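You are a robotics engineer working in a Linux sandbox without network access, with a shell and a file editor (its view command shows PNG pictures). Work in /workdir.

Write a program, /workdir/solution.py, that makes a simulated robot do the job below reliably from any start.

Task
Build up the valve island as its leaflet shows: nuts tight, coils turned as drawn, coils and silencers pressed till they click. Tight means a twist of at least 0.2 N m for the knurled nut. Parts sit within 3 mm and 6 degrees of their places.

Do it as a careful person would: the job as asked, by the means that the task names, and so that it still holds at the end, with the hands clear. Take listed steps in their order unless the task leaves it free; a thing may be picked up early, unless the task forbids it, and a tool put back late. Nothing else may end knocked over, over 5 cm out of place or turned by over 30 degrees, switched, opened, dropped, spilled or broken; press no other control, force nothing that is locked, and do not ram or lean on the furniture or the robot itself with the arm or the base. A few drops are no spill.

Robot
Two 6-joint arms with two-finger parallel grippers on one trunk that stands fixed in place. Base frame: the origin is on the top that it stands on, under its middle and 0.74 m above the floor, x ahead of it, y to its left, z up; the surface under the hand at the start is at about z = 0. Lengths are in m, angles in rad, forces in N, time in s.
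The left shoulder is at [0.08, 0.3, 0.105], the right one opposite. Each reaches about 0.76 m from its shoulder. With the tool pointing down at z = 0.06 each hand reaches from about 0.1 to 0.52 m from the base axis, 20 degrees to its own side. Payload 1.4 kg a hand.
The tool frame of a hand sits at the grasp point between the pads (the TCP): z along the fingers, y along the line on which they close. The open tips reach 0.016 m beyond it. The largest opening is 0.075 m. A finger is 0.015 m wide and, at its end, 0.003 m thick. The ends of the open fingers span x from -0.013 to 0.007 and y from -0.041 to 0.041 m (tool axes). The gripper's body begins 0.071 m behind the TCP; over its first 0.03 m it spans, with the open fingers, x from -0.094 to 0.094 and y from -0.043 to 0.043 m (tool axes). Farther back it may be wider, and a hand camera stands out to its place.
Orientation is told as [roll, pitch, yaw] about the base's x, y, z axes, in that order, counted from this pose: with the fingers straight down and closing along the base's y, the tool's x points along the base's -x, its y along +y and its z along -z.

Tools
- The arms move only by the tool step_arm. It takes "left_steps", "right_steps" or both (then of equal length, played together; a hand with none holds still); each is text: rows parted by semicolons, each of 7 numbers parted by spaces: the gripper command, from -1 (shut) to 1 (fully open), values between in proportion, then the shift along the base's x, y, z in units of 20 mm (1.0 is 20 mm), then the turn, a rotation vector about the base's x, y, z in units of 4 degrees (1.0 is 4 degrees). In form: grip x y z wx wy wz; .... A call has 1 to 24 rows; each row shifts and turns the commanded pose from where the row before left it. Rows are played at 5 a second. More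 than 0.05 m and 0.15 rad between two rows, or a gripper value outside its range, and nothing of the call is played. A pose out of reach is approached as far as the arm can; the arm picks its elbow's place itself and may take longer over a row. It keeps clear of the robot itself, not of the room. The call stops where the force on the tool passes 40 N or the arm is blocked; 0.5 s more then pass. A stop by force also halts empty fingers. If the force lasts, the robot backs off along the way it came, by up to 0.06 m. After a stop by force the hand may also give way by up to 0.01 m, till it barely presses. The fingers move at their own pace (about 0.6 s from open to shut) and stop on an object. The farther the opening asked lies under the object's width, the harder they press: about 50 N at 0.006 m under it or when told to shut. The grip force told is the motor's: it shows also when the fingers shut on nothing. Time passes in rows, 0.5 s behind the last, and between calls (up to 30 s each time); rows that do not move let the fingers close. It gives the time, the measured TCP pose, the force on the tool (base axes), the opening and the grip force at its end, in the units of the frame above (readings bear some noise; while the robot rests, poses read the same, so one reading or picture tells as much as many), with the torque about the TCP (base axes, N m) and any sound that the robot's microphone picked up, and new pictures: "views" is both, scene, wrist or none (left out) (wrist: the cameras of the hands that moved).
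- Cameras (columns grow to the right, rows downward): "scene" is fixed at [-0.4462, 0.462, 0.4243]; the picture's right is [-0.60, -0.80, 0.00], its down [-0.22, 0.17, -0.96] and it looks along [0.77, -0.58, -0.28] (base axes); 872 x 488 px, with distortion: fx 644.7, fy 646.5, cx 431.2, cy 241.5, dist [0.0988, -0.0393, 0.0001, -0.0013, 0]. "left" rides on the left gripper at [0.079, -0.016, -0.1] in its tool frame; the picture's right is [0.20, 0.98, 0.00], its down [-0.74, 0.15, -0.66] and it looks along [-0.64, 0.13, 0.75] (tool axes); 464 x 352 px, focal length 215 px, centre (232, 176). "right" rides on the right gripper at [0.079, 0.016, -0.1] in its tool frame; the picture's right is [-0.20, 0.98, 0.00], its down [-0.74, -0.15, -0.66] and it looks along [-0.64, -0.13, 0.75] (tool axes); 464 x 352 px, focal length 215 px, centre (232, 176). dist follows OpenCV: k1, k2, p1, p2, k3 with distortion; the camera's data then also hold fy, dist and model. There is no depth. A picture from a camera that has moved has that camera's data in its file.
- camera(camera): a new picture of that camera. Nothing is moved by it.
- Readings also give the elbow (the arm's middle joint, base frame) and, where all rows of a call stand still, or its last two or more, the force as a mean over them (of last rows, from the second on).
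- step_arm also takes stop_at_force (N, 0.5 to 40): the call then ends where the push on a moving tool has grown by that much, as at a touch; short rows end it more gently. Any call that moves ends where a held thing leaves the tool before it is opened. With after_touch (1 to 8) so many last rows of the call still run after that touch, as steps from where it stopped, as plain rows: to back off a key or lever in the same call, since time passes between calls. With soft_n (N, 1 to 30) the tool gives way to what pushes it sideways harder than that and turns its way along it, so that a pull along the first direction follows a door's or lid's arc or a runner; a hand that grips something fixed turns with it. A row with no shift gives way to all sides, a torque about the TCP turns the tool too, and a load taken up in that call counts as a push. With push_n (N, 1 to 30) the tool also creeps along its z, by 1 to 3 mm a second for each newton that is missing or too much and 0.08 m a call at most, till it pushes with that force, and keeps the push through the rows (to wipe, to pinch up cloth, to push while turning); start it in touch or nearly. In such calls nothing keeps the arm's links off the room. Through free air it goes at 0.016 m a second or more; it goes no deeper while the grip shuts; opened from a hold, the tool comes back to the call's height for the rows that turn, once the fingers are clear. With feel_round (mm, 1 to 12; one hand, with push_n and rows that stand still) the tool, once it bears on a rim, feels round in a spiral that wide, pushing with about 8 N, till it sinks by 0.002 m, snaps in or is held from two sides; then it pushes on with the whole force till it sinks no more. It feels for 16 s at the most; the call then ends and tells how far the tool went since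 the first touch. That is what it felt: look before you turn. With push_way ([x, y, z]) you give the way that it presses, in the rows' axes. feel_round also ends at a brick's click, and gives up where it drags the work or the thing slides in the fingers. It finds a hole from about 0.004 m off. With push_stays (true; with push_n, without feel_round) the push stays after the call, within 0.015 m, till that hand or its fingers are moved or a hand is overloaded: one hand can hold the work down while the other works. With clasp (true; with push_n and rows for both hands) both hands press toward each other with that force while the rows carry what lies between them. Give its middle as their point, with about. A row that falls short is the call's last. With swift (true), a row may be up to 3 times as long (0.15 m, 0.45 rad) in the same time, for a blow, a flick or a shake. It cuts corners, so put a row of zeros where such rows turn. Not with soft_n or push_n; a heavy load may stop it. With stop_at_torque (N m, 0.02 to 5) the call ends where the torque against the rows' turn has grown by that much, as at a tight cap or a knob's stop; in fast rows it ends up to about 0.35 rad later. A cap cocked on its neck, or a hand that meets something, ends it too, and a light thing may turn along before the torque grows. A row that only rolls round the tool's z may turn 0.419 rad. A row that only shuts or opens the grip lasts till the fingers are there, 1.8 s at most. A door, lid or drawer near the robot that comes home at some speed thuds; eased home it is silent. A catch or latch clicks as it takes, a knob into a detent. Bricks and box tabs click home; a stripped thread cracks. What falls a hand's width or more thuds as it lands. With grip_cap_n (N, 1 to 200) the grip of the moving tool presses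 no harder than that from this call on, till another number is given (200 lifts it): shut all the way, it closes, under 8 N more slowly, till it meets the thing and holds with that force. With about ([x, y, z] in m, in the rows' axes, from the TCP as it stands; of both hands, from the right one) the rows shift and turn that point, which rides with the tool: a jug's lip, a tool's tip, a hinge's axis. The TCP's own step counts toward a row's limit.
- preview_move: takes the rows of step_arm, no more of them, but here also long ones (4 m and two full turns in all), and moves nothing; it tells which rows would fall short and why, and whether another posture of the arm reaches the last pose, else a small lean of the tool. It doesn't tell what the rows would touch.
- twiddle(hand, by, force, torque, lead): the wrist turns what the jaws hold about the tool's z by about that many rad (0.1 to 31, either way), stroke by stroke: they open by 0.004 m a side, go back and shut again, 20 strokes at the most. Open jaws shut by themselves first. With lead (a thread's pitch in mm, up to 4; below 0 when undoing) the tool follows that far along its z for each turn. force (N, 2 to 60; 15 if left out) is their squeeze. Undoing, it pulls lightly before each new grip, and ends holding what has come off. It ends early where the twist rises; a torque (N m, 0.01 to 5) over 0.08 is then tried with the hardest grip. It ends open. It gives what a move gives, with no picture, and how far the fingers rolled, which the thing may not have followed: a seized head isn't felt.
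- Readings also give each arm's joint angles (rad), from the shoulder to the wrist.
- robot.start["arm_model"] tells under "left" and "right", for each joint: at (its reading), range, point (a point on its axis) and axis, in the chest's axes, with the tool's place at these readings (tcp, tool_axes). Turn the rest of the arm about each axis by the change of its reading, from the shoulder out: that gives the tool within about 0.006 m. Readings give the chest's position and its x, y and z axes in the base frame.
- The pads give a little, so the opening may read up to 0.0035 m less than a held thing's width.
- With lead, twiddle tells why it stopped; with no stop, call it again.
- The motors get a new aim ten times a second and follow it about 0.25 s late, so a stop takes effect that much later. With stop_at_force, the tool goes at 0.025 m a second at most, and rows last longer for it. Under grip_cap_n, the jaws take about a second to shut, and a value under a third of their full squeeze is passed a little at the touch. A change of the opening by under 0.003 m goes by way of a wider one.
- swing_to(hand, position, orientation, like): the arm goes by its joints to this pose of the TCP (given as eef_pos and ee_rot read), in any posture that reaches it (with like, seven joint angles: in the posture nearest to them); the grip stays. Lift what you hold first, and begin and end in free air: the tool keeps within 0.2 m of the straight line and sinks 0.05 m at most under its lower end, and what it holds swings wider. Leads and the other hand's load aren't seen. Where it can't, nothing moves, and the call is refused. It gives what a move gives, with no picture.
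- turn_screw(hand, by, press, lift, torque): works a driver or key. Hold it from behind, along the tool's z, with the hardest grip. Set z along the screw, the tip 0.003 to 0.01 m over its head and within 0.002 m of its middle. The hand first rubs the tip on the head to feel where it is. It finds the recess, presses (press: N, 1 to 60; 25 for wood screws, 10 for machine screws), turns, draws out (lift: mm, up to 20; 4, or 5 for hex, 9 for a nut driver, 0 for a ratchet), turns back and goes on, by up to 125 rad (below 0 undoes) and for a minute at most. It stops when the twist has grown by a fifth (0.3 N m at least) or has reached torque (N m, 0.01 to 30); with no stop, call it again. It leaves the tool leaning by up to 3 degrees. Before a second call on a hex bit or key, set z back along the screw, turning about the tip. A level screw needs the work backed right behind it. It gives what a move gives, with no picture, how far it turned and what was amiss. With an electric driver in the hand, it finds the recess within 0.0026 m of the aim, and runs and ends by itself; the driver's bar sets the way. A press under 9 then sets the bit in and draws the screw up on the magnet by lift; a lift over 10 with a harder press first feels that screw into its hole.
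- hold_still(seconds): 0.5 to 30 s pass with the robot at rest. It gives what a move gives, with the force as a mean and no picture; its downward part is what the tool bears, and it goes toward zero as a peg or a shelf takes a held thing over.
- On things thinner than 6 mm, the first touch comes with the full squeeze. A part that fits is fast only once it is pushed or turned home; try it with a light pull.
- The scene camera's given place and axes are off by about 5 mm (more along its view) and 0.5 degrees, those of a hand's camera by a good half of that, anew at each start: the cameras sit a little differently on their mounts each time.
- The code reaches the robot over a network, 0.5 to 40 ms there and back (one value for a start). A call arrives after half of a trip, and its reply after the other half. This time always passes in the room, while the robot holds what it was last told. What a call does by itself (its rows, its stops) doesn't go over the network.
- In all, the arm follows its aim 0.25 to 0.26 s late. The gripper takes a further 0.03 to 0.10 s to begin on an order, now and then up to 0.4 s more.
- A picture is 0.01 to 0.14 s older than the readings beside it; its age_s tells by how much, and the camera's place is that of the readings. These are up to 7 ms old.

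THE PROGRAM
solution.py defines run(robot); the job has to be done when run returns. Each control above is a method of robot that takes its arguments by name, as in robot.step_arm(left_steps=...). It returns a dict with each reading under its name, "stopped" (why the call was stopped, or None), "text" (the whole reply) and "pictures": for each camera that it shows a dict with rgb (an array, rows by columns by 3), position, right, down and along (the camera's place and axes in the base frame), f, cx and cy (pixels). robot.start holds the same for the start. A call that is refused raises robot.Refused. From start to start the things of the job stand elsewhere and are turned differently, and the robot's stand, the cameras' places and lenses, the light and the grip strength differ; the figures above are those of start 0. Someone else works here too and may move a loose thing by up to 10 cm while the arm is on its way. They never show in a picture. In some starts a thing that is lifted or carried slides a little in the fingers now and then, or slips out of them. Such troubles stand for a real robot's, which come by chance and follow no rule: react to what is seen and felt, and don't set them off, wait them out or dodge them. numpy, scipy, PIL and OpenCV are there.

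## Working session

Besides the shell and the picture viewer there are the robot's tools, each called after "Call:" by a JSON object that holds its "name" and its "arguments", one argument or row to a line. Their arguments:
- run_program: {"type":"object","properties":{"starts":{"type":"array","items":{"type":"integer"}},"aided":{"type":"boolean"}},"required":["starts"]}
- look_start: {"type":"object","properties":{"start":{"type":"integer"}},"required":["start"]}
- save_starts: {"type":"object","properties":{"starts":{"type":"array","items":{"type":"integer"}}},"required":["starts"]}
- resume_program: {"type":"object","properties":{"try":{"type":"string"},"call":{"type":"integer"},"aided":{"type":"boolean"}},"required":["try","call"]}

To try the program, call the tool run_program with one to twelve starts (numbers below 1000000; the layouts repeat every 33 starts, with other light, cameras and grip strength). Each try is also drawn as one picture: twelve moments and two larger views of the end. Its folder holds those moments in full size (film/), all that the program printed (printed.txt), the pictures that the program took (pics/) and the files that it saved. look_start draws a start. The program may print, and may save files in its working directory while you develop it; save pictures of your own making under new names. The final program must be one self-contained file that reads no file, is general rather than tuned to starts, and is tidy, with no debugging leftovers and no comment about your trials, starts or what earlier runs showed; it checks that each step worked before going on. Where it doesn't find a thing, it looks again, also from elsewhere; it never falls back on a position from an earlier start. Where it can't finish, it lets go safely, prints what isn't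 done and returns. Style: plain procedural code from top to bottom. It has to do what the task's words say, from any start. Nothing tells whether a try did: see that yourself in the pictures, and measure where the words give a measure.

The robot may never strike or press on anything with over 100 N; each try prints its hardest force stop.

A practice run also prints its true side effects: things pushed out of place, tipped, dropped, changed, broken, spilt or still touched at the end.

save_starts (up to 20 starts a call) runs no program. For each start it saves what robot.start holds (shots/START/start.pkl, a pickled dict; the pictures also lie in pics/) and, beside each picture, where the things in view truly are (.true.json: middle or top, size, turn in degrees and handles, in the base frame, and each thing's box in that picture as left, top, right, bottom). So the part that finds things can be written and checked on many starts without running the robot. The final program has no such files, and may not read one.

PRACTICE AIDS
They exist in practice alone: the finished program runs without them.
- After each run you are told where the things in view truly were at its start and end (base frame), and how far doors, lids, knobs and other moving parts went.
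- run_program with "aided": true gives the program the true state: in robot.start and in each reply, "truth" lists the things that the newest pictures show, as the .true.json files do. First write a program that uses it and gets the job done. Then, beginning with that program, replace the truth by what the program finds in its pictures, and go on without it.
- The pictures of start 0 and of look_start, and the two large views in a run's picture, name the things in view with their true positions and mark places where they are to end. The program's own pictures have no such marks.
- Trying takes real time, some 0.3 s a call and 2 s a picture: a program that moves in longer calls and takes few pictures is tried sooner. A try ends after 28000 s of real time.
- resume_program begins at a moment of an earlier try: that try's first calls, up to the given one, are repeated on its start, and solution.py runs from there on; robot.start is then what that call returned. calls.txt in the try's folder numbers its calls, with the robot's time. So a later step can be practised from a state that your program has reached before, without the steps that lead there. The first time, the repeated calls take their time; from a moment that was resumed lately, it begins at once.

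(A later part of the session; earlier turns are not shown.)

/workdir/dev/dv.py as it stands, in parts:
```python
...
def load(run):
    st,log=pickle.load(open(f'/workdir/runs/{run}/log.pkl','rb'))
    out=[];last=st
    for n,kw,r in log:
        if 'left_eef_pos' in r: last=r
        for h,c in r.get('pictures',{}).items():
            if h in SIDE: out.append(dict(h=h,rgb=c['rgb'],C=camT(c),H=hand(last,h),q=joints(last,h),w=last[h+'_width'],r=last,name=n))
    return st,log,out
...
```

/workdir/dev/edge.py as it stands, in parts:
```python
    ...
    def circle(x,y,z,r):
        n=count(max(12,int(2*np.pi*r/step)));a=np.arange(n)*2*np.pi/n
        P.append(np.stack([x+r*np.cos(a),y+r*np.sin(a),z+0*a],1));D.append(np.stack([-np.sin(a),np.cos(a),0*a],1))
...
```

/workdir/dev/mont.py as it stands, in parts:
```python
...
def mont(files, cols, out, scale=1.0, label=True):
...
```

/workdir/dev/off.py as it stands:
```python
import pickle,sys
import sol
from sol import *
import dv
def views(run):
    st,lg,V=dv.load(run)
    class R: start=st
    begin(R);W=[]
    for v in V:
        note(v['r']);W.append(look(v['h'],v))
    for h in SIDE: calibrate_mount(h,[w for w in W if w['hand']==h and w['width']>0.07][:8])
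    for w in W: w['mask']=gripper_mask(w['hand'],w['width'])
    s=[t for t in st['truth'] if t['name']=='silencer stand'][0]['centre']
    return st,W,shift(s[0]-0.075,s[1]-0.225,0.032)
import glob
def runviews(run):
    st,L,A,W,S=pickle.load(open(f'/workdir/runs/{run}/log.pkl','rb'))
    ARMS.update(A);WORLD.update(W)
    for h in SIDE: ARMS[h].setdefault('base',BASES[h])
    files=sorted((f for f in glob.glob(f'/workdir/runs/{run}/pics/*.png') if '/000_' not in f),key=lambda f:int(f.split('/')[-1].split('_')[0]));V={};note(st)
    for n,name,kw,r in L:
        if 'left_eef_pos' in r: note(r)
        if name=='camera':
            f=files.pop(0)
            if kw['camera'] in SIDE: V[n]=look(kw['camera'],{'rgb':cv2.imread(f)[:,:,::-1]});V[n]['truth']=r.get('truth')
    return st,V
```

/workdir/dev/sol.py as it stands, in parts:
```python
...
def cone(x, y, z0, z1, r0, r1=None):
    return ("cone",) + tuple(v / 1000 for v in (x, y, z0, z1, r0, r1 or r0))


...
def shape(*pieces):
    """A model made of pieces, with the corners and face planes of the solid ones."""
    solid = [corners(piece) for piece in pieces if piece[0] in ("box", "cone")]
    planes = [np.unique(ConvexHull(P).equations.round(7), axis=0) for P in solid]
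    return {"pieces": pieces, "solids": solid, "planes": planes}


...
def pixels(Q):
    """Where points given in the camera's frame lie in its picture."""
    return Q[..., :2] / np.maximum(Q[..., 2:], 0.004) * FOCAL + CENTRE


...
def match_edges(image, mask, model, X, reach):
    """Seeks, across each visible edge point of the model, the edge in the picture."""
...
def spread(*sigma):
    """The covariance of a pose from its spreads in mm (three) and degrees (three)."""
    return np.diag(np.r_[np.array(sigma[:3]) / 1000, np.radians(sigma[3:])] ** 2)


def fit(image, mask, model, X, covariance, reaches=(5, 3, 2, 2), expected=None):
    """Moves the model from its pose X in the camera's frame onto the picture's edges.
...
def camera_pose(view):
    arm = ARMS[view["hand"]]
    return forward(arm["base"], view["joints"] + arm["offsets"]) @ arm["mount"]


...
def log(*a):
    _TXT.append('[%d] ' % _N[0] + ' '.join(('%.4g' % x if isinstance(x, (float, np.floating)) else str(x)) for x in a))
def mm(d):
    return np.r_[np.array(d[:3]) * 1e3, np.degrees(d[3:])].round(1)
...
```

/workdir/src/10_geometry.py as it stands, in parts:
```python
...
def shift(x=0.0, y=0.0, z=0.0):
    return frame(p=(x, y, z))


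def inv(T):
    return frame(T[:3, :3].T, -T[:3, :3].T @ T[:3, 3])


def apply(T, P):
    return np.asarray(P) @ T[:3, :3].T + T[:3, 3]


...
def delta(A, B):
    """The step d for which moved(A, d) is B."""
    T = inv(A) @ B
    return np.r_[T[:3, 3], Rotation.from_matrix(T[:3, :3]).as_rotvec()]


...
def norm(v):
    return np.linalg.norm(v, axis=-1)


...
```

```bash
cd /workdir && grep -nE "MOVE silencer" -A28 runs/014_start3/log.txt | cut -c1-200 | head -150; cat dev/t8.py dev/t3.py dev/mont.py; cat dev/expbase.py
```

```text
882:[749] MOVE silencer left cost 4.213 last True from [279.31 425.06  21.52] to [291.24 273.06  20.51] w 0.034 lean 0.01597
883-[750] play left 22 {} lag [ 0.7 -0.6 -1.2 -0.1  0.1  0.3] F [-0.4  0.1 -0.7] T [ 0.05 -0.05  0.02] w 0.0334 0
884-[751]   again silencer [-0.   0.5  0.5  0.1  0.1  0. ] sure 0.8409 like 0.867 seen 1
885-[752] play left 5 {'stop_at_force': 25} lag [ 0.9  1.6 -0.9 -0.1  0.1  0.1] F [-0.2  0.4  1. ] T [-0.01  0.02  0.02] w 0.0334 0
886-[753]   again silencer [ 0.1  0.4  0.1 -0.1 -0.1  0. ] sure 0.7664 like 0.8914 seen 1
887-[754] play left 4 {'stop_at_force': 25} lag [-1.1  0.7 -0.4 -0.   0.1  0.1] F [ 1.6 -1.3  1.3] T [-0.01  0.01  0.04] w 0.0334 0
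888-[755]   again silencer [ 0.4  0.1 -0.2 -0.1 -0.1  0. ] sure 0.7886 like 0.9114 seen 1
889-[756] play left 1 {'grip_cap_n': 200} lag [-1.3  0.3 -0.5 -0.2  0.3  0.3] F [0.6 0.2 0.6] T [-0.02  0.01 -0.03] w 0.0146 57.3
890-[757] play left 4 {} lag [-0.4  0.5 -2.3 -0.   0.  -0. ] F [ 0.1 -0.6 -1.6] T [ 0.01 -0.03 -0.01] w 0.0146 57.3
891-[758] play left 3 {} lag [-0.1  0.2  0.2 -0.   0.  -0.1] F [-1.   0.  -1.9] T [-0.02  0.    0.  ] w 0.0146 56.9
892-[759] play left 20 {} lag [-0.7  0.8  1.1  0.  -0.1  0. ] F [-0.7 -0.8  0.6] T [ 0.04 -0.02  0.04] w 0.0146 57.8
893-[760]   held [ 0.1  0.6  0.2  0.  -0.5  0. ] 0.7843 40
894-[761] play left 3 {} lag [-0.2  1.   1.6  0.4 -0.   0. ] F [0.1 0.6 0.3] T [0.02 0.03 0.  ] w 0.0146 56.8
895-[762] play left 4 {} lag [-1.   0.9  0.2  0.4  0.1 -0.1] F [0.8 0.1 0.6] T [0.02 0.03 0.02] w 0.0146 57.1
896-[763]   held [ 0.  -0.1 -0.1 -0.1  0.5 -0. ] 0.8302 44
897-[763]   island [-0.3  1.   0.4  0.3 -0.2  0.1] 0.84 751
898-[763]   error [ 0.9 -0.2  0.3 -0.1 -0.7  0. ]
899-[764] play left 4 {} lag [-0.3  0.8  0.3  0.1  0.1  0. ] F [-1.2 -0.9  0.9] T [0.03 0.02 0.01] w 0.0146 57
900-[765]   held [-0.  -0.  -0.  -0.4  0.4 -0. ] 0.8269 43
901-[765]   island [ 0.1  1.2  0.3  0.2 -0.2  0.1] 0.838 745
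902-[765]   error [-0.   0.9 -0.1  0.7 -0.5  0. ]
903-[766] play left 4 {} lag [-0.2 -0.9  0.4 -0.2 -0.1  0. ] F [0.3 0.1 0.4] T [-0.01  0.02  0.03] w 0.0146 56.8
904-[767]   held [ 0.1  0.  -0.   0.5 -0.3  0. ] 0.7925 42
905-[767]   island [-0.   0.9  0.3  0.3 -0.2  0. ] 0.8384 752
906-[767]   error [-0.5  1.5 -0.1  0.1  0.3  0. ]
907-[768] play left 4 {} lag [-0.  -0.4  0.1  0.   0.   0. ] F [-0.9  0.1 -0.1] T [-0.04  0.04 -0.05] w 0.0146 57.1
908-[769]   held [-0.1 -0.1  0.  -0.6  0.4 -0. ] 0.8113 43
909-[769]   island [ 0.1  1.2  0.4  0.3 -0.3  0.2] 0.8418 750
910-[769]   error [ 0.1  0.6  0.3  0.4 -0.4  0. ]
--
925:[777] MOVE silencer left cost 4.226 last True from [400.39 239.53  21.33] to [290.97  85.06  20.51] w 0.034 lean 0.02337
926-[778] play left 24 {} lag [-1.9  0.1  1.7  0.  -0.   0.1] F [-1.1  0.3  0. ] T [-0.03  0.   -0.04] w 0.0336 0.1
927-[779]   again silencer [-2.3  1.7  0.1 -0.1 -0.1 -0. ] sure 0.7586 like 0.8471 seen 1
928-[780] play left 6 {'stop_at_force': 25} lag [ 0.4 -1.7  1.1  0.1  0.   0.2] F [ 0.4 -0.5  0.7] T [-0.01  0.04  0.  ] w 0.0336 0
929-[781]   again silencer [ 1.4  0.6 -0.7 -0.  -0.1 -0. ] sure 0.7736 like 0.9211 seen 1
930-[782] play left 4 {'stop_at_force': 25} lag [ 0.4 -0.   1.1  0.2  0.2  0.1] F [-0.8  0.7  0.9] T [-0.04  0.03  0.  ] w 0.0336 0.1
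931-[783]   again silencer [ 2.1  0.8 -1.7  0.1 -0.1 -0. ] sure 0.7373 like 0.9439 seen 1
932-[784] play left 1 {'stop_at_force': 25} lag [-0.2  0.4 -0.6 -0.2 -0.1  0.1] F [ 2.4 -1.   0. ] T [ 0.02  0.02 -0.01] w 0.0336 0.1
933-[785]   again silencer [ 0.5  0.1 -0.5  0.  -0.1 -0. ] sure 0.7661 like 0.9599 seen 1
934-[786] play left 1 {'grip_cap_n': 200} lag [-0.1  0.8 -1.  -0.2 -0.1  0.1] F [1.4 0.  1.7] T [-0.03 -0.02  0.02] w 0.0174 56.8
935-[787] play left 4 {} lag [ 0.1  0.8 -2.1  0.  -0.   0. ] F [ 1.4 -0.6 -1. ] T [-0.01 -0.05 -0.01] w 0.0174 56.6
936-[788] play left 3 {} lag [ 0.3 -0.4 -1.3 -0.1 -0.   0. ] F [ 0.5  0.1 -1.8] T [-0.01 -0.06 -0.01] w 0.0174 57.2
937-[789] play left 18 {} lag [-0.8 -1.1  1.4  0.2 -0.2  0.3] F [ 0.7 -0.1  0.8] T [0.01 0.   0.  ] w 0.0174 57
938-[790]   held [-0.1  0.8  0.4 -0.4 -0.1  0. ] 0.7727 51
939-[791] play left 3 {} lag [-0.2  0.2  1.4 -0.3 -0.2  0.1] F [-1.3  2.5 -0.9] T [-0.03  0.04  0.  ] w 0.0174 57
940-[792] play left 4 {} lag [-0.1  0.2  0.7 -0.5 -0.1 -0.1] F [-0.6  2.2 -0.9] T [ 0.   -0.01 -0.03] w 0.0174 57.3
941-[793]   held [ 0.  -0.1 -0.1 -0.5  0.3 -0. ] 0.7059 48
942-[793]   island [ 0.9  1.4  1.8  0.3 -0.5 -0.4] 0.6716 546
943-[793]   error [ 1.   1.9  1.1  1.2 -0.8 -0. ]
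944-[794] play left 4 {} lag [-0.6  1.1  1.1 -0.5  0.1  0. ] F [-0.6  0.1  0.1] T [ 0.   -0.01  0.04] w 0.0174 57.1
945-[795]   held [-0.1  0.1 -0.  -0.3  0.   0. ] 0.7794 53
946-[795]   island [-0.3  1.2  1.8  0.2 -0.5 -0.2] 0.6822 541
947-[795]   error [-0.5 -0.9 -0.4  0.3 -0.2 -0. ]
948-[796] play left 4 {} lag [ 0.5 -0.9 -0.9 -0.3 -0.1  0.1] F [ 1.8 -2.6  0.3] T [ 0.03 -0.01 -0.01] w 0.0174 57.2
949-[797]   held [ 0.   0.   0.1 -0.3 -1.   0. ] 0.7463 50
950-[797]   island [ 0.1  1.3  2.1  0.5 -0.5 -0.1] 0.7249 585
951-[797]   error [-1.7  1.7  2.2  0.4  1.2 -0. ]
952-[798] play left 4 {} lag [ 0.8 -0.6 -0.6 -0.4 -0.3 -0.1] F [-2.3  1.4 -1.2] T [-0.01  0.03 -0.02] w 0.0174 56.8
953-[799]   held [-0.   0.  -0.   0.8  0.6 -0. ] 0.7424 49
--
1029:[841] MOVE silencer left cost 4.232 last True from [400.39 239.53  21.33] to [290.97  85.06  20.51] w 0.034 lean 0.02337
1030-[842] play left 1 {} lag [-0.1  0.3  0.1  0.3 -0.4 -0.2] F [-2.1  1.  -1.4] T [-0.01 -0.01  0.01] w 0.0334 0.1
1031-[843]   again silencer [-3.  -1.9  0.5 -0.1  0.  -0. ] sure 0.875 like 0.8601 seen 1
1032-[844] play left 5 {'stop_at_force': 25} lag [ 0.8 -0.5  2.5  0.1 -0.  -0.2] F [-3.1  0.8  0.1] T [-0.04  0.02  0.  ] w 0.0334 0.1
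1033-[845]   again silencer [-0.7  0.4  0.4 -0.1  0.   0. ] sure 0.7404 like 0.8881 seen 1
1034-[846] play left 4 {'stop_at_force': 25} lag [ 1.  -0.2  2.5  0.4 -0.1 -0.1] F [0.5 0.1 0.7] T [0.01 0.   0.02] w 0.0334 0
1035-[847]   again silencer [-0.8  0.4  0.6 -0.   0.   0. ] sure 0.8264 like 0.8964 seen 1
1036-[848] play left 1 {'stop_at_force': 25} lag [ 1.1 -0.4 -0.1 -0.   0.   0. ] F [-0.3  1.  -0.4] T [-0.02  0.    0.  ] w 0.0334 0.1
1037-[849]   again silencer [-0.2 -0.2 -0.1 -0.2 -0.  -0. ] sure 0.7903 like 0.9079 seen 1
1038-[850] play left 1 {'grip_cap_n': 200} lag [ 0.3 -0.2 -0.6 -0.   0.   0.1] F [-0.7 -0.2  0.6] T [ 0.    0.   -0.01] w 0.0144 56.3
1039-[851] play left 4 {} lag [-1.2 -0.7 -2.  -0.1  0.  -0. ] F [ 0.4 -0.5 -1.9] T [ 0.   -0.02  0.03] w 0.0144 56.3
1040-[852] play left 3 {} lag [ 0.2  2.6  0.3 -0.1 -0.  -0.1] F [ 0.   0.9 -1.3] T [ 0.03 -0.01  0.  ] w 0.0144 56.4
1041-[853] play left 18 {} lag [ 1.4 -0.8  1.8  0.2 -0.1  0.1] F [ 0.3 -1.2  1.3] T [0.01 0.01 0.01] w 0.0144 56.8
1042-[854]   held [ 0.8  0.3  0.4 -0.3 -1.  -0. ] 0.7091 39
1043-[855] play left 3 {} lag [ 1.9  0.  -1.  -0.1 -0.1  0. ] F [-2.9  2.7 -1.9] T [-0.03  0.03 -0.02] w 0.0144 56.8
1044-[856] play left 4 {} lag [ 1.3  0.1 -0.3 -0.  -0.1  0. ] F [ 0.2 -0.3 -0.1] T [-0.02  0.02 -0.01] w 0.0144 56.8
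1045-[857]   SLID
1046-[857]   held [ 2.4  0.2 -3.1 -0.2 -0.  -0. ] 0.7692 40
1047-[857]   island [ 0.8  1.   1.9 -0.1 -0.6 -0.2] 0.7826 468
1048-[857]   error [-3.   0.7  5.3  0.1 -0.4 -0. ]
1049-[858] play left 4 {} lag [ 0.8 -1.1 -1.1 -0.3  0.2  0. ] F [ 0.1 -0.3 -0.3] T [-0.02 -0.01 -0.01] w 0.0144 57
1050-[859]   held [-0.   0.1  0.2  0.2  0.3  0. ] 0.6731 35
1051-[859]   island [ 0.1  1.   1.9 -0.  -0.6 -0.1] 0.7922 469
1052-[859]   error [ 0.1  1.2  0.6  0.2 -0.8 -0. ]
1053-[860] play left 4 {} lag [-0.7 -1.9 -0.6 -0.2  0.3  0.1] F [ 1.2 -1.7  0.2] T [ 0.03 -0.02  0.01] w 0.0144 56.8
1054-[861]   SLID
1055-[861]   held [ 2.   0.2 -2.7  0.3  1.4  0. ] 0.7547 40
1056-[861]   island [ 0.3  1.1  2.1  0.  -0.6 -0.1] 0.7358 440
1057-[861]   error [ 0.7  0.9  2.7 -0.3 -1.7 -0. ]
--
1127:[901] MOVE silencer left cost 4.239 last True from [400.39 239.53  21.33] to [290.97  85.06  20.51] w 0.034 lean 0.02337
1128-[902] play left 1 {} lag [ 0.1  0.7  0.2  0.1 -0.3 -0.4] F [ 2.8 -0.5  0.1] T [-0.02  0.03  0.  ] w 0.0344 0.1
1129-[903]   again silencer [-3.5 -0.1  0.4 -0.1 -0.  -0. ] sure 0.75 like 0.8273 seen 1
1130-[904] play left 5 {'stop_at_force': 25} lag [ 1.4 -1.4  1.4  0.2 -0.3  0.1] F [0.  0.3 0.4] T [0.03 0.02 0.  ] w 0.0344 0
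1131-[905]   again silencer [-1.   0.3  0.4 -0.1  0.1  0. ] sure 0.7736 like 0.887 seen 1
1132-[906] play left 4 {'stop_at_force': 25} lag [ 0.7 -1.4  1.  -0.1 -0.2  0.2] F [ 1.3 -0.8  0.8] T [ 0.02  0.04 -0.01] w 0.0344 0
1133-[907]   again silencer [ 0.6  0.4  0.2 -0.1  0.  -0. ] sure 0.7769 like 0.8988 seen 1
1134-[908] play left 1 {'stop_at_force': 25} lag [-0.5  0.5  0.9 -0.  -0.2  0.2] F [-2.4  0.5 -0.6] T [ 0.02 -0.03  0.  ] w 0.0344 0.1
1135-[909]   again silencer [-1.2 -0.1  0.5 -0.2  0.  -0. ] sure 0.7967 like 0.9006 seen 1
1136-[910] play left 1 {'grip_cap_n': 200} lag [-0.3  0.4  0.8 -0.  -0.2 -0.2] F [ 0.2 -0.2 -0.6] T [ 0.04 -0.01  0.  ] w 0.0142 56.3
1137-[911] play left 4 {} lag [-0.6 -0.2 -1.2 -0.1  0.  -0.1] F [ 0.  -0.6 -1.4] T [0.04 0.   0.04] w 0.0142 57.7
1138-[912] play left 3 {} lag [-0.2  0.4 -0.6 -0.1  0.  -0.1] F [ 0.4 -0.3 -1.4] T [-0.03 -0.01  0.04] w 0.0142 57.3
1139-[913] play left 18 {} lag [ 0.1  0.9  2.   0.3 -0.1 -0.2] F [0.8 0.8 0.2] T [0.04 0.02 0.  ] w 0.0142 57
1140-[914]   held [ 0.5  0.4  0.2 -0.8 -1.3 -0. ] 0.6792 36
1141-[915] play left 3 {} lag [ 0.1  0.4  0.3 -0.2 -0.3 -0.1] F [-0.2  0.5  0.5] T [-0.02  0.06  0.  ] w 0.0142 56.9
1142-[916] play left 4 {} lag [-0.5 -0.  -0.1 -0.   0.   0.3] F [ 0.1 -0.1  0.3] T [-0.01  0.04 -0.02] w 0.0142 56.9
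1143-[917]   held [-0.1 -0.  -0.  -0.4  0.6 -0. ] 0.7273 40
1144-[917]   island [ 0.8  0.5  2.1 -0.3 -0.6 -0.2] 0.7329 546
1145-[917]   error [ 1.6  0.9  2.3  0.1 -1.1 -0. ]
1146-[918] play left 4 {} lag [-0.8 -1.1  0.8  0.1  0.1  0.2] F [ 0.  -0.9 -0.1] T [-0.01  0.   -0.02] w 0.0142 57
1147-[919]   held [-0.1  0.1  0.1  0.4  0.   0. ] 0.7679 43
1148-[919]   island [ 0.7  0.5  2.2 -0.4 -0.7 -0.2] 0.7176 531
1149-[919]   error [ 0.4  0.7 -0.9 -0.6 -0.2 -0. ]
1150-[920] play left 4 {} lag [-0.1 -0.9  2.   0.4 -0.1  0.3] F [-0.2  0.1  0.2] T [ 0.   -0.01 -0.01] w 0.0142 57.3
1151-[921]   held [-0.  -0.  -0.  -0.2  0.2 -0. ] 0.6429 36
1152-[921]   island [ 0.3  1.4  2.  -0.2 -0.6 -0.1] 0.7145 528
1153-[921]   error [-1.   0.9 -1.7 -0.1  0.  -0. ]
1154-[922] play left 4 {} lag [-1.  -0.   1.5  0.4  0.   0.3] F [-0.3 -0.8  0.5] T [ 0.   -0.02 -0.01] w 0.0142 57
1155-[923]   held [-0.1  0.1  0.2  1.2  0.6 -0. ] 0.7069 41
from off import *
from t3 import truth
np.set_printoptions(precision=3, suppress=True, linewidth=200)
def truth_pose(t):
    k=t['name'].split()[-1]
    return frame(rz(np.radians(t['yaw']+90)),t['centre'][:2]+[0])@shift(-0.008 if k=='coil' else 0)
if __name__=='__main__':
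  import collections
  S=collections.defaultdict(list)
  for run in ['010_start0','011_start7','011_start8','011_start13','011_start16','011_start6']:
    s=int(run.split('start')[1]);st,V=runviews(run);T=truth(s)
    print(run,[ (t['centre'],t['size'],t['yaw'],t['tilt']) for t in T if t['name']=='leaflet'],len(T),{t['name'] for t in T})
    for t in T:
        k=t['name'].split()[-1]
        if k not in SHAPES: continue
        for v in V.values():
            X=inv(camera_pose(v))@truth_pose(t)
            if norm(X[:3,3])>0.3 or X[2,3]<.05: continue
            m=paint(np.zeros(SIZE,np.uint8),SHAPES[k]['solids'],X);m=(cv2.erode(m,np.ones((5,5),np.uint8))>0)&(v['mask']==0)
            if m.sum()>30: S[t['name']].append(np.c_[v['tone'][m],np.log(v['light'][m]+.01)][::max(1,m.sum()//100)])
    for v in V.values():
        seen,uv=in_sight(camera_pose(v),grown(v['mask'],5),GRID,0.3);seen&=cv2.erode(WORLD['bare'].astype(np.uint8),np.ones((11,11),np.uint8))>0
        S['table'].append(np.c_[sample(v['tone'],uv)[seen],np.log(sample(v['light'],uv)[seen]+.01)][::3])
  ims=[]
  for k,L in S.items():
    L=np.vstack(L);im=np.full((400,400,3),255,np.uint8)
    for g in np.arange(-2,2.1,.5): cv2.line(im,(int(200+g*90),0),(int(200+g*90),400),(200,200,200) if g else 0);cv2.line(im,(0,int(200+g*90)),(400,int(200+g*90)),(200,200,200) if g else 0)
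    for a,b,l in L: cv2.circle(im,(int(200+a*90),int(200-b*90)),0,(255,0,0) if l<-.97 else (0,160,0) if l<-.4 else (0,0,255))
    cv2.putText(im,k,(5,20),0,.6,0);ims.append(im)
  from mont import mont;mont(ims,4,'/tmp/m.png')
import json,glob
from sol import *
def truth(s):
    seen={}
    for g in glob.glob(f'/workdir/shots/{s}/pics/*.true.json'):
        d=json.load(open(g));d=d if isinstance(d,list) else d.get('things',d)
        for t in d: seen[(t['name'],tuple(t['centre']))]=t
    return list(seen.values())
if __name__=='__main__':
  ims=[]
  for s in range(20):
    T=truth(s);im=np.full((300,520,3),255,np.uint8)
    px=lambda P:np.c_[260-P[:,1]*340,285-P[:,0]*340].astype(np.int32)
    for t in T:
        if s==6 and t['name']=='leaflet': print(t)
        sz=t['size'];P=np.array([[-1,-1],[1,-1],[1,1],[-1,1]])*np.array(sz[:2])/2@rz(np.radians(t['yaw']))[:2,:2].T+t['centre'][:2]
        c={'blue':(255,0,0),'yellow':(0,200,220),'red':(0,0,255),'knurled':(150,150,150),'solenoid':(0,0,0),'silencer':(0,120,180)}.get(t['name'].split()[0],(0,160,0))
        cv2.polylines(im,[px(P)],True,c,1 if c==(0,160,0) or 'stand' in t['name'] else 2)
        if 'stand' in t['name'] and s!=6: cv2.polylines(im,[px(np.array([[-1,-1],[1,-1],[1,1],[-1,1]])*(.05,.133)+t['centre'][:2]-(.075,.225))],True,(200,0,200),1)
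    for p in ((0,0),(.06,.3),(.06,-.3)): cv2.circle(im,tuple(px(np.array([p]))[0].tolist()),14,(90,90,90),1)
    cv2.putText(im,str(s),(5,20),0,.7,(0,0,0),2);im[0]=0;im[:,0]=0;ims.append(im)
  cv2.imwrite('/tmp/m.png',np.vstack([np.hstack(ims[i:i+4]) for i in range(0,20,4)]))
import sys, cv2, numpy as np
def mont(files, cols, out, scale=1.0, label=True):
    ims=[cv2.imread(f) if isinstance(f,str) else f for f in files]
    ims=[cv2.resize(i,None,fx=scale,fy=scale,interpolation=cv2.INTER_CUBIC if scale>1 else cv2.INTER_AREA) for i in ims]
    h=max(i.shape[0] for i in ims); w=max(i.shape[1] for i in ims)
    rows=(len(ims)+cols-1)//cols
    M=np.zeros((rows*h,cols*w,3),np.uint8)
    for k,i in enumerate(ims):
        if label and isinstance(files[k],str):
            cv2.putText(i,'/'.join(files[k].split('/')[-3:]).replace('/pics/',':'),(4,14),0,0.45,(0,255,255),1)
        M[k//cols*h:k//cols*h+i.shape[0],k%cols*w:k%cols*w+i.shape[1]]=i
    cv2.imwrite(out,M)
if __name__=='__main__':
    mont(sys.argv[4:],int(sys.argv[2]),sys.argv[1],float(sys.argv[3]))
def cal_views(h,P,n,rng):
    out=[];space=room(h)
    for _ in range(20000):
        R=rz(rng.uniform(-np.pi,np.pi))@rx(rng.normal(0,0.15))@ry(rng.normal(0,0.2))
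        uv=np.array([rng.uniform(190,270),rng.uniform(70,120)])
        ray=R@MOUNTS[h][:3,:3]@np.append((uv-CENTRE)/FOCAL,1);ray/=norm(ray)
        T=frame(R,P-ray*rng.uniform(.16,.26)-R@MOUNTS[h][:3,3]);q=reach(h,T,.08)
        if q is None or T[2,3]<.11 or T[0,3]>0.36 or clearance(space,q)<0.03: continue
        out.append(q)
        if len(out)==n: break
    return sorted(out,key=lambda q:q[5])
def truth_pose(t):
    k=t['name'].split()[-1]
    return frame(rz(np.radians(t['yaw']+90)),t['centre'][:2]+[0])@shift(-0.008 if k=='coil' else 0)
def park(h): return travel(h,np.array([SIDE[h]*0.9,0.1,1.35,1.4,0,0]))
def setup(robot,hands):
    begin(robot)
    tr=robot.start['truth']
    st=[t for t in tr if t['name']=='silencer stand'][0]['centre']
    M0=WORLD['M0']=WORLD['manifold']=shift(st[0]-0.075,st[1]-0.225,0.032)
    rng=np.random.default_rng(0)
    for h in hands:
        V=[look(h,robot.start['pictures'][h])]
        park(OTHER[h])
        for q in cal_views(h,M0[:3,3],8,rng):
            travel(h,q,0.03);V.append(look(h))
        calibrate_mount(h,V)
        for v in V:
            f=find_manifold(v)
            if f: add_sighting(v,f)
    calibrate()
    log('M',mm(delta(M0,WORLD['manifold'])),[np.degrees(a['offsets']) for a in ARMS.values()],np.round([s['misfit'] for s in WORLD['sightings']],1))
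    for t in tr:
        k=t['name'].split()[-1]
        if k in SHAPES: WORLD['parts'].append(dict(kind=k,colour=t['name'].split()[0],pose=WORLD['manifold']@inv(M0)@truth_pose(t),state='loose'))
def cover(view,but=(),held=True):
    C=inv(camera_pose(view));m=np.zeros(SIZE,np.uint8);arm=ARMS[view['hand']]
    for p in WORLD['parts']:
        if p['state']=='placed' and not any(p is b for b in but): paint(m,SHAPES[p['kind']]['solids'],C@p['pose'])
    if held and arm['held']: paint(m,SHAPES[arm['held']['kind']]['solids'],inv(arm['mount'])@arm['held']['in_hand'])
    return grown(m,3)|view['mask']
def pick(h,part,G,width):
    k=part['kind'];yaw=0.01 if k in('nut','silencer') else 5
    travel(h,reach(h,shift(z=0.06)@part['pose']@G))
    for z in (0.03,0):
        v=look(h);C=camera_pose(v)
        f=fit(v['image'],v['mask'],SHAPES[k],inv(C)@part['pose'],spread(10,10,1,.4,.4,yaw),(10,8,5,3,2,2))
        d=delta(part['pose'],C@f['pose']);log('part',k,mm(d),f['score'],f['seen']);show('pick',v,f)
        part['pose']=moved(part['pose'],d*[1,1,0,0,0,1])
        ARMS[h]['grip']=width
        glide(h,shift(z=z)@part['pose']@G)
    grip(h,0)
    part['in_hand']=inv(hand_pose(h))@part['pose'];part['state']='held';ARMS[h]['held']=part
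    log('in hand by kin',mm(delta(inv(G),part['in_hand'])))
    part['in_hand'][1,3]=0
    inhand(h,look(h),G)
    glide(h,shift(z=0.06)@part['pose']@G)
    inhand(h,look(h),G)
def inhand(h,v,G):
    arm=ARMS[h];part=arm['held'];k=part['kind']
    f=fit(v['image'],v['mask'],SHAPES[k],inv(arm['mount'])@part['in_hand'],spread(2,1,2,.5,3,.01 if k in('nut','silencer') else .5),(6,4,3,2,2))
    part['in_hand']=arm['mount']@f['pose']
    log('in hand',mm(delta(inv(G),part['in_hand'])),f['score'],f['seen'],'sd',mm(np.sqrt(np.diag(np.linalg.inv(f['information']+np.eye(6))))))
    return f
def observe(h,G,goal,name):
    v=look(h);f=inhand(h,v,G);C=camera_pose(v);M=WORLD['manifold']
    m=fit(v['image'],cover(v),SHAPES['manifold'],inv(C)@M,spread(1.5,1.5,1.5,.5,.5,.5),(5,3,2,2))
    rel=inv(m['pose'])@f['pose']
    log(name,'manifold vs kin',mm(delta(M,C@m['pose'])),m['score'],m['count'],'PART vs goal',mm(delta(goal,rel)));show(name,v,f,m)
    return rel
def align(h,G,goal,n=5):
    M=WORLD['manifold'];arm=ARMS[h]
    for i in range(n):
        rel=observe(h,G,goal,'align');d=delta(goal,rel)
        if norm(d[:2])<0.0004 and norm(d[3:])<0.01 or i==n-1: break
        K=arm['held']['in_hand']
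        play(h,[arm['aim']@K@moved(np.eye(4),-d*(1 if i==0 else .7))@inv(K)])
def tr(robot,name):
    log('TRUTH',[(t['name'],(np.array(t['centre'])-WORLD['M0'][:3,3]).round(3).tolist(),t['yaw'],t['tilt'],t['foot_top_z']) for t in robot.truth if t['name'].endswith(name) and abs(t['centre'][0]-WORLD['M0'][0,3])<.07 and abs(t['centre'][1]-WORLD['M0'][1,3])<.13])
def near(kind,x,y): return min((p for p in WORLD['parts'] if p['kind']==kind and p['state']=='loose'),key=lambda p:norm(p['pose'][:2,3]-(x,y)))
def restore(robot,run,n):
    import pickle
    A,W=pickle.loads(pickle.load(open(f'/workdir/runs/{run}/log.pkl','rb'))[4][n])
    ARMS.update(A);WORLD.update(W);WORLD['robot']=robot;WORLD['views']=[]
    for a in ARMS.values():
        if a['held']: a['held']=[p for p in WORLD['parts'] if p['state']=='held'][0]
    if 'left_eef_pos' in robot.start: note(robot.start)
```

```bash
cd /workdir/dev && cat > t15.py <<'E'
from off import *
from mont import mont
import sys
st,V=runviews('014_start3')
ims=[]
for n in (753,755,760,763,783,790,795,854):
    im=V[n]['rgb'][:,:,::-1]
    m=V[n]['colours']['yellow'].copy();m[:, :150]=0;m[:,330:]=0;m[:60]=0
    c,l,s,ce=cv2.connectedComponentsWithStats(m)
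    k=1+np.argmin(norm(ce[1:]-(232,170)));x,y=ce[k].astype(int)
    ims.append(cv2.resize(np.ascontiguousarray(im[y-48:y+48,x-40:x+40]),None,fx=5,fy=5,interpolation=cv2.INTER_CUBIC))
mont(ims,4,'/tmp/m.png')
print([t for t in st['truth'] if 'silencer' in t['name']])
E
python3 t15.py; sed -n '954,1030p' ../runs/014_start3/log.txt | cut -c1-220
```

```text
[{'name': 'silencer', 'centre': [0.279, 0.425, 0.022], 'size': [0.019, 0.019, 0.044], 'yaw': 102.0, 'tilt': 0, 'foot_top_z': [0.0, 0.044]}, {'name': 'silencer', 'centre': [0.401, 0.243, 0.022], 'size': [0.019, 0.019, 0.044], 'yaw': -159.0, 'tilt': 0, 'foot_top_z': [0.0, 0.044]}, {'name': 'silencer stand', 'centre': [0.365, 0.405, 0.009], 'size': [0.082, 0.038, 0.018], 'yaw': -90.0, 'tilt': 0, 'foot_top_z': [0.0, 0.018]}]
[799]   island [ 0.8  1.4  1.7  0.4 -0.4 -0.4] 0.7161 575
[799]   error [ 0.2 -0.3 -0.  -0.7  0.  -0. ]
[800]    <step_arm> {'stopped': "stopped in row 8 (left hand): the force on the tool changed by as much as was asked; the commanded pose now lies on the row's line, as far along as the tool got"}
[800] play left 8 {'stop_at_force': 14} lag [-0.8  0.5  6.6 -0.1  0.6 -0.1] F [-0.8  0.4  1.7] T [ 0.07  0.03 -0.01] w 0.0174 57
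[800]   lowered 7.314 
[801]    <step_arm> {'the left tool went since the first touch': [-0.0009, 0.0, -0.0001]}
[801] play left 4 {'push_n': 12, 'push_way': [0, 0, -1], 'feel_round': 3} lag [ 1.7 -1.1 -1.   1.4  1.7 -1.2] F [ 0.4 -1.3  8.9] T [ 0.13 -0.02  0.03] w 0.0174 57.5
[801]   FELT [ 0.7 -0.6  5.7  1.4  2.3 -1.2] 
[802] play left 4 {'stop_at_force': 14} lag [-0.6  0.2  4.9  0.1 -0.1  0.7] F [-4.6 -0.1 21.2] T [ 0.06  0.03 -0.01] w 0.0174 56.9
[803] play left 6 {'push_n': 18, 'push_way': [0, 0, -1]} lag [-0.8  0.3  5.  -0.  -0.1  0.7] F [-2.8 -0.3 18. ] T [ 0.06  0.02 -0.01] w 0.0174 57.1
[803]   pushed 5.071  [-2.8 -0.3 18. ]
[804] play left 2 {} lag [ 6.2 -4.  -7.7 -1.2 -2.1  0.2] F [-1.6  2.4 -0.4] T [ 0.   -0.05 -0.01] w 0.0174 57
[805] play left 2 {} lag [ 4.5 -2.  -4.  -0.9 -1.2  0.5] F [ 1.1 -1.1  0. ] T [-0.03  0.   -0.04] w 0.0174 56.8
[806] play left 2 {} lag [ 0.9 -1.5 -0.6 -0.2 -0.2  0.2] F [ 0.  -0.9  0.8] T [0.02 0.02 0.02] w 0.0174 57
[807] play left 4 {} lag [-0.  -0.6 -0.2 -0.2 -0.   0.1] F [-1.   0.2 -0.1] T [ 0.02 -0.01  0.02] w 0.0174 57.1
[808]   held [-0.  -0.1 -0.  -0.5  0.3 -0. ] 0.7206 49
[808]   island [-0.8  1.   1.7  0.3 -0.4 -0.1] 0.6804 545
[808]   error [-0.8  2.   1.9  1.  -0.7 -0. ]
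[809] play left 4 {} lag [ 0.9 -1.9 -1.2 -0.6 -0.2  0.2] F [ 0.5 -1.4 -0.2] T [0. 0. 0.] w 0.0174 57.3
[810]   held [-0.   0.1  0.1  0.1 -1.   0. ] 0.7231 47
[810]   island [ 0.8  1.4  1.9  0.3 -0.4 -0.1] 0.6468 531
[810]   error [ 0.1  1.8  1.   0.3  1.1 -0. ]
[811] play left 4 {} lag [ 0.7 -2.1 -0.4 -0.5 -0.5  0.2] F [ 0.9 -0.1  0.7] T [0.03 0.03 0.02] w 0.0174 57.2
[812]   held [ 0.1 -0.1 -0.1  0.3  0.8 -0. ] 0.7612 51
[812]   island [-0.2  1.2  1.9  0.2 -0.4 -0.3] 0.725 580
[812]   error [-0.6  0.4 -0.3 -0.4 -0.  -0. ]
[813] play left 4 {} lag [ 0.7 -1.9 -0.5 -0.2 -0.5  0.2] F [-0.1 -0.2  0.1] T [0.01 0.02 0.  ] w 0.0174 57.3
[814]   held [ 0.  -0.  -0.   0.   0.3 -0. ] 0.7941 54
[814]   island [-0.4  1.1  1.7  0.4 -0.5 -0.2] 0.7152 570
[814]   error [-0.3 -0.4 -0.1 -0.3 -0.4 -0. ]
[815]    <step_arm> {'stopped': "stopped in row 8 (left hand): the force on the tool changed by as much as was asked; the commanded pose now lies on the row's line, as far along as the tool got"}
[815] play left 8 {'stop_at_force': 14} lag [ 1.  -1.4  6.4  0.1  0.   0. ] F [-1.  -1.2  2. ] T [ 0.06  0.03 -0.01] w 0.0174 57.3
[815]   lowered 6.965 
[816]    <step_arm> {'the left tool went since the first touch': [-0.0007, 0.0001, -0.0002]}
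[816] play left 4 {'push_n': 12, 'push_way': [0, 0, -1], 'feel_round': 3} lag [ 1.7 -0.5 -0.7  0.6  1.9 -1. ] F [-0.6 -2.3  9.9] T [ 0.09 -0.03  0.04] w 0.0174 56.6
[816]   FELT [ 2.5 -2.   5.7  0.7  1.9 -0.9] 
[817] play left 4 {'stop_at_force': 14} lag [-0.1 -0.2  4.8  0.3  0.2  0.8] F [-1.7 -0.9 22.6] T [0.11 0.06 0.04] w 0.0174 56.7
[818] play left 6 {'push_n': 18, 'push_way': [0, 0, -1]} lag [-0.2 -0.2  4.9  0.3  0.3  0.8] F [-2.7 -1.3 18.2] T [0.12 0.05 0.03] w 0.0174 56.5
[818]   pushed 4.916  [-2.7 -1.3 18.2]
[819] play left 2 {} lag [ 5.3 -3.1 -8.8 -1.1 -2.2  0.2] F [-0.7  2.1 -0.9] T [ 0.   -0.04  0.  ] w 0.0174 56.6
[820] play left 2 {} lag [ 3.8 -0.8 -3.3 -0.5 -1.2  0.1] F [ 1.2 -0.3 -1. ] T [-0.01  0.03 -0.04] w 0.0174 57.1
[821] play left 2 {} lag [ 1.5 -0.4  0.8 -0.3 -0.1  0.2] F [-1.4  1.9  0.1] T [0.06 0.01 0.03] w 0.0174 56.6
[822] play left 4 {} lag [ 1.4 -1.4 -0.3 -0.2 -0.1  0.2] F [ 0.4 -0.5  0.8] T [0.01 0.06 0.01] w 0.0174 56.8
[823]   held [ 0.1 -0.   0.  -0.3  0.3 -0. ] 0.6912 47
[823]   island [-0.4  1.2  1.8  0.5 -0.5 -0. ] 0.6696 537
[823]   error [-1.8  2.8  2.1  1.  -0.7 -0. ]
[824] play left 4 {} lag [ 1.6 -2.3 -0.5 -0.4 -0.2  0.2] F [ 0.4 -0.8  0.6] T [ 0.01  0.04 -0.02] w 0.0174 57.3
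[825]   held [-0.1  0.1  0.1  0.1 -0.7  0. ] 0.7424 49
[825]   island [-0.1  1.2  1.7  0.2 -0.4 -0.2] 0.7312 593
[825]   error [-0.4  0.8  0.  -0.1  0.9 -0. ]
[826] play left 4 {} lag [ 1.3 -1.9 -0.3 -0.5 -0.5  0.2] F [ 1.5 -1.5  1.3] T [0.01 0.02 0.01] w 0.0174 57.2
[827]   held [ 0.  -0.1 -0.  -0.2 -0.2  0. ] 0.697 46
[827]   island [ 0.1  1.2  1.9  0.  -0.5 -0.4] 0.6975 565
[827]   error [ 0.   0.2  0.   0.   0.8 -0. ]
[828]    <step_arm> {'stopped': "stopped in row 8 (left hand): the force on the tool changed by as much as was asked; the commanded pose now lies on the row's line, as far along as the tool got"}
[828] play left 8 {'stop_at_force': 14} lag [ 1.1 -1.9  6.4 -0.2 -0.3  0.3] F [-2.1  1.1  1.9] T [ 0.01  0.05 -0.01] w 0.0174 57
[828]   lowered 6.7 
[829]    <step_arm> {'the left tool went since the first touch': [-0.0008, 0.0, -0.0002]}
[829] play left 4 {'push_n': 12, 'push_way': [0, 0, -1], 'feel_round': 3} lag [ 1.7 -1.4 -0.8  1.1  2.2 -1.2] F [ 0.4 -1.6  9.2] T [ 0.1  -0.08  0.02] w 0.0174 57
[829]   FELT [ 2.5 -3.3  5.7  1.   1.9 -0.9] 
[830] play left 3 {'stop_at_force': 14} lag [-0.5  0.4  4.8  0.2 -0.1  0.6] F [-1.5 -1.1 21.8] T [ 0.11  0.07 -0.02] w 0.0174 56.6
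[831] play left 6 {'push_n': 18, 'push_way': [0, 0, -1]} lag [-0.7  0.4  5.   0.3 -0.1  0.6] F [-1.9 -0.7 17.1] T [ 0.07 -0.02  0.01] w 0.0174 57.4
[831]   pushed 4.992  [-1.9 -0.7 17.1]
[832] play left 2 {} lag [ 6.2 -4.7 -8.  -1.4 -2.   0.3] F [-1.   2.  -0.6] T [ 0.   -0.04 -0.03] w 0.0174 56.9
[833] play left 2 {} lag [ 3.9 -2.  -3.9 -0.5 -1.4  0.4] F [ 0.2 -0.5 -2. ] T [-0.09 -0.04  0.04] w 0.0174 57.4
[833]   PUT FAILED
[834] play left 18 {} lag [-0.  -1.8  0.2 -0.2 -0.3  0. ] F [-1.   0.2  0.2] T [-0.01  0.05  0.01] w 0.0174 57.2
[835]   held [ 0.1  0.   0.   0.6  1.  -0. ] 0.7941 54
[836] play left 5 {} lag [-0.  -1.8  1.4 -0.3  0.   0.4] F [ 0.6 -0.6  0. ] T [0.02 0.01 0.02] w 0.0174 57.4
[837] play left 5 {'stop_at_force': 20} lag [-0.7 -0.4  0.4 -0.3  0.   0.3] F [0.7 0.1 1. ] T [ 0.    0.   -0.01] w 0.0174 56.8
[838] play left 6 {'push_n': 4, 'push_way': [0, 0, -1]} lag [-0.9 -0.5 -5.3 -0.3  0.1  0.3] F [-0.1 -0.6  4.5] T [ 0.01  0.02 -0.01] w 0.0174 57
[838]   down [-0.7 -0.4 -3.3 -0.3  0.1  0.3] [-0.1 -0.6  4.5]
[839] play left 1 {} lag [ 0.  -0.2  0.4  0.   0.   0. ] F [-0.7  0.2  0.2] T [-0.02  0.   -0.01] w 0.0334 0.1
[840] play left 4 {} lag [ 0.   0.4 -2.8 -0.   0.  -0. ] F [-1.6 -0.3 -1.8] T [-0.01 -0.06  0.  ] w 0.0334 0
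[841] play left 3 {} lag [-0.8  0.2 -1.5 -0.1  0.  -0. ] F [-0.7  0.4 -2. ] T [-0.01 -0.04 -0.04] w 0.0334 0
[841] MOVE silencer left cost 4.232 last True from [400.39 239.53  21.33] to [290.97  85.06  20.51] w 0.034 lean 0.02337
[842] play left 1 {} lag [-0.1  0.3  0.1  0.3 -0.4 -0.2] F [-2.1  1.  -1.4] T [-0.01 -0.01  0.01] w 0.0334 0.1
```

View /tmp/m.png

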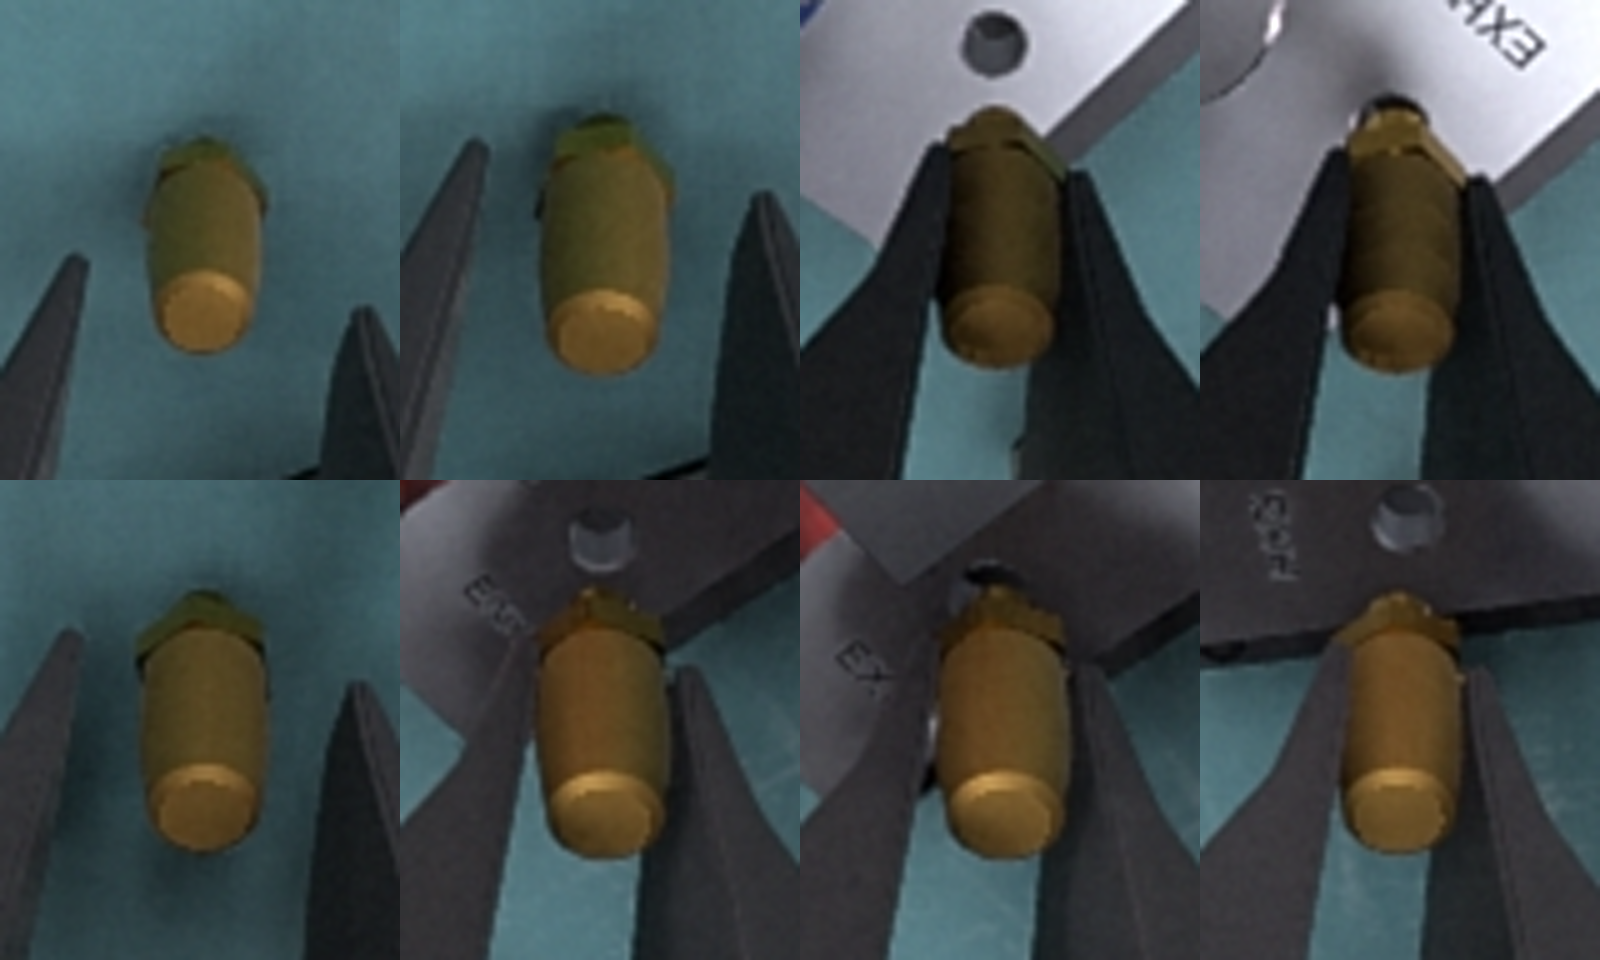

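```bash
cd /workdir/dev && cat > t16.py <<'E'
from off import *
from mont import mont
import sys,pickle,os
np.set_printoptions(precision=2,suppress=True,linewidth=200)
if not os.path.exists('t16.pkl'):
    D=[]
    for run in ['014_start0','014_start1','014_start2','014_start3']:
        st,V=runviews(run)
        txt=open(f'/workdir/runs/{run}/log.txt').read()
        ns=[int(n) for n in re.findall(r'\[(\d+)\]   again silencer',txt)]
        T=[t for t in st['truth'] if t['name']=='silencer']
        for t in T:
            used=0
            for n in ns:
                v=V[n];X=inv(camera_pose(v))@shift(*t['centre'][:2])
                if norm(X[:3,3])<0.25 and norm(pixels(X[:3,3])-(232,130))<80 and used<3:
                    used+=1
                    D.append((run,n,v['image'],v['mask'],X,t['yaw']))
    pickle.dump(D,open('t16.pkl','wb'))
D=pickle.load(open('t16.pkl','rb'))
print([(d[0][-1],d[1]) for d in D])
def model(p):
    r0,r1,z1,r2,z2=p[:5]
    m=shape(cone(0,0,0,12,4.9),cone(0,0,12,17,9.7),cone(0,0,17,z1,r0,r1),cone(0,0,z1,z2,r1,r2))
    m['pieces']=[m['pieces'][0]]+list(m['pieces'][2:])
    return m
p=np.array([7.8,6.5,41,5,44.])
Xs=[fit(im,mk,model(p),X,spread(4,4,0.3,.3,.3,.01),(8,6,4,3,2,2))['pose'] for _,_,im,mk,X,_ in D]
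def cost(p):
    m=model(p);c=0;n=0
    for (_,_,im,mk,X0,_),X in zip(D,Xs):
        f=fit(im,mk,m,X,spread(4,4,0.3,.3,.3,.01),(2,),X0)
        e=match_edges(im,mk,m,f['pose'],2)
        c+=(np.where(e['weight']>.1,np.minimum(e['offset']**2,1),1)).sum();n+=len(e['offset'])
    return c/n
from scipy.optimize import minimize
r=minimize(cost,p,method='Nelder-Mead',options=dict(maxfev=250,initial_simplex=np.vstack([p,p+np.diag([.4,.4,1,.4,-.7])])))
print(r.x,r.fun,cost(p));p=r.x
ims=[]
for (_,n,im,mk,X0,_),X in list(zip(D,Xs)):
    f=fit(im,mk,model(p),X,spread(4,4,3,.3,.3,.01),(3,2,2,2),X0);print(n,mm(delta(X0,f['pose'])),round(f['score'],2),f['count'])
    k=5;c=pixels(apply(f['pose'],(0,0,.024))).astype(int)-(36,44)
    o=cv2.resize(im[c[1]:c[1]+88,c[0]:c[0]+72,::-1].clip(0,255).astype(np.uint8),None,fx=k,fy=k,interpolation=cv2.INTER_CUBIC)
    for q,g in zip(f['uv'],f['met']): cv2.circle(o,tuple(((q-c+.5)*k-.5).round().astype(int)),1,(0,255,0) if g else (255,0,255),-1)
    ims.append(o)
mont(ims[2::3],4,'/tmp/m.png')
E
time python3 t16.py
```

```text
[('0', 689), ('0', 691), ('0', 693), ('0', 100), ('0', 102), ('0', 104), ('1', 702), ('1', 705), ('1', 708), ('1', 733), ('1', 735), ('1', 737), ('2', 827), ('2', 830), ('2', 833), ('2', 855), ('2', 857), ('2', 859), ('3', 751), ('3', 753), ('3', 755), ('3', 779), ('3', 781), ('3', 783)]
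[ 8.71  6.42 42.15  4.99 43.76] 0.272801819240937 0.41989600256345044
689 [ 4.1 -1.6  2.   0.  -0.  -0. ] 0.93 90
691 [-2.9 -1.4  3.2 -0.   0.   0. ] 0.45 52
693 [ 4.1 -1.1  2.3  0.1  0.   0. ] 0.86 104
100 [ 1.3 -1.   0.4  0.   0.   0. ] 0.9 80
102 [ 1.1 -0.4  0.5  0.  -0.   0. ] 0.81 85
104 [ 1.1 -0.2  1.   0.   0.1  0. ] 0.83 101
702 [-1.3  3.2 -1.   0.  -0.  -0. ] 0.74 64
705 [ 0.2  2.8 -1.2 -0.   0.   0. ] 0.81 85
708 [-0.4  2.7 -0.2 -0.   0.   0. ] 0.85 104
733 [-0.2  2.1 -0.8 -0.  -0.   0. ] 0.84 75
735 [ 0.4  1.4  0.1 -0.   0.   0. ] 0.82 87
737 [ 0.5  0.7 -1.8  0.   0.1  0. ] 0.86 105
827 [-1.7 -1.4 -0.9  0.   0.   0. ] 0.83 75
830 [-1.2 -1.6  0.6  0.   0.  -0. ] 0.83 92
833 [-1.3 -1.3  0.9  0.1  0.   0. ] 0.85 107
855 [ 1.3 -0.4  0.1  0.   0.   0. ] 0.73 65
857 [ 1.3 -1.6  1.2 -0.   0.1 -0. ] 0.87 97
859 [ 1.4 -1.7  0.3  0.  -0.   0. ] 0.86 108
751 [ 1.1 -0.   0.5  0.  -0.  -0. ] 0.82 73
753 [ 0.9  0.7  1.6 -0.   0.   0. ] 0.86 96
755 [ 1.2  0.7  1.4 -0.   0.1  0. ] 0.9 113
779 [ 1.7 -2.5 -1.1 -0.  -0.  -0. ] 0.82 71
781 [ 1.9 -2.6 -0.9  0.   0.   0. ] 0.89 94
783 [ 2.  -2.9  0.1  0.  -0.  -0. ] 0.89 113
real	0m34.441s
user	0m30.922s
sys	0m2.838s
```

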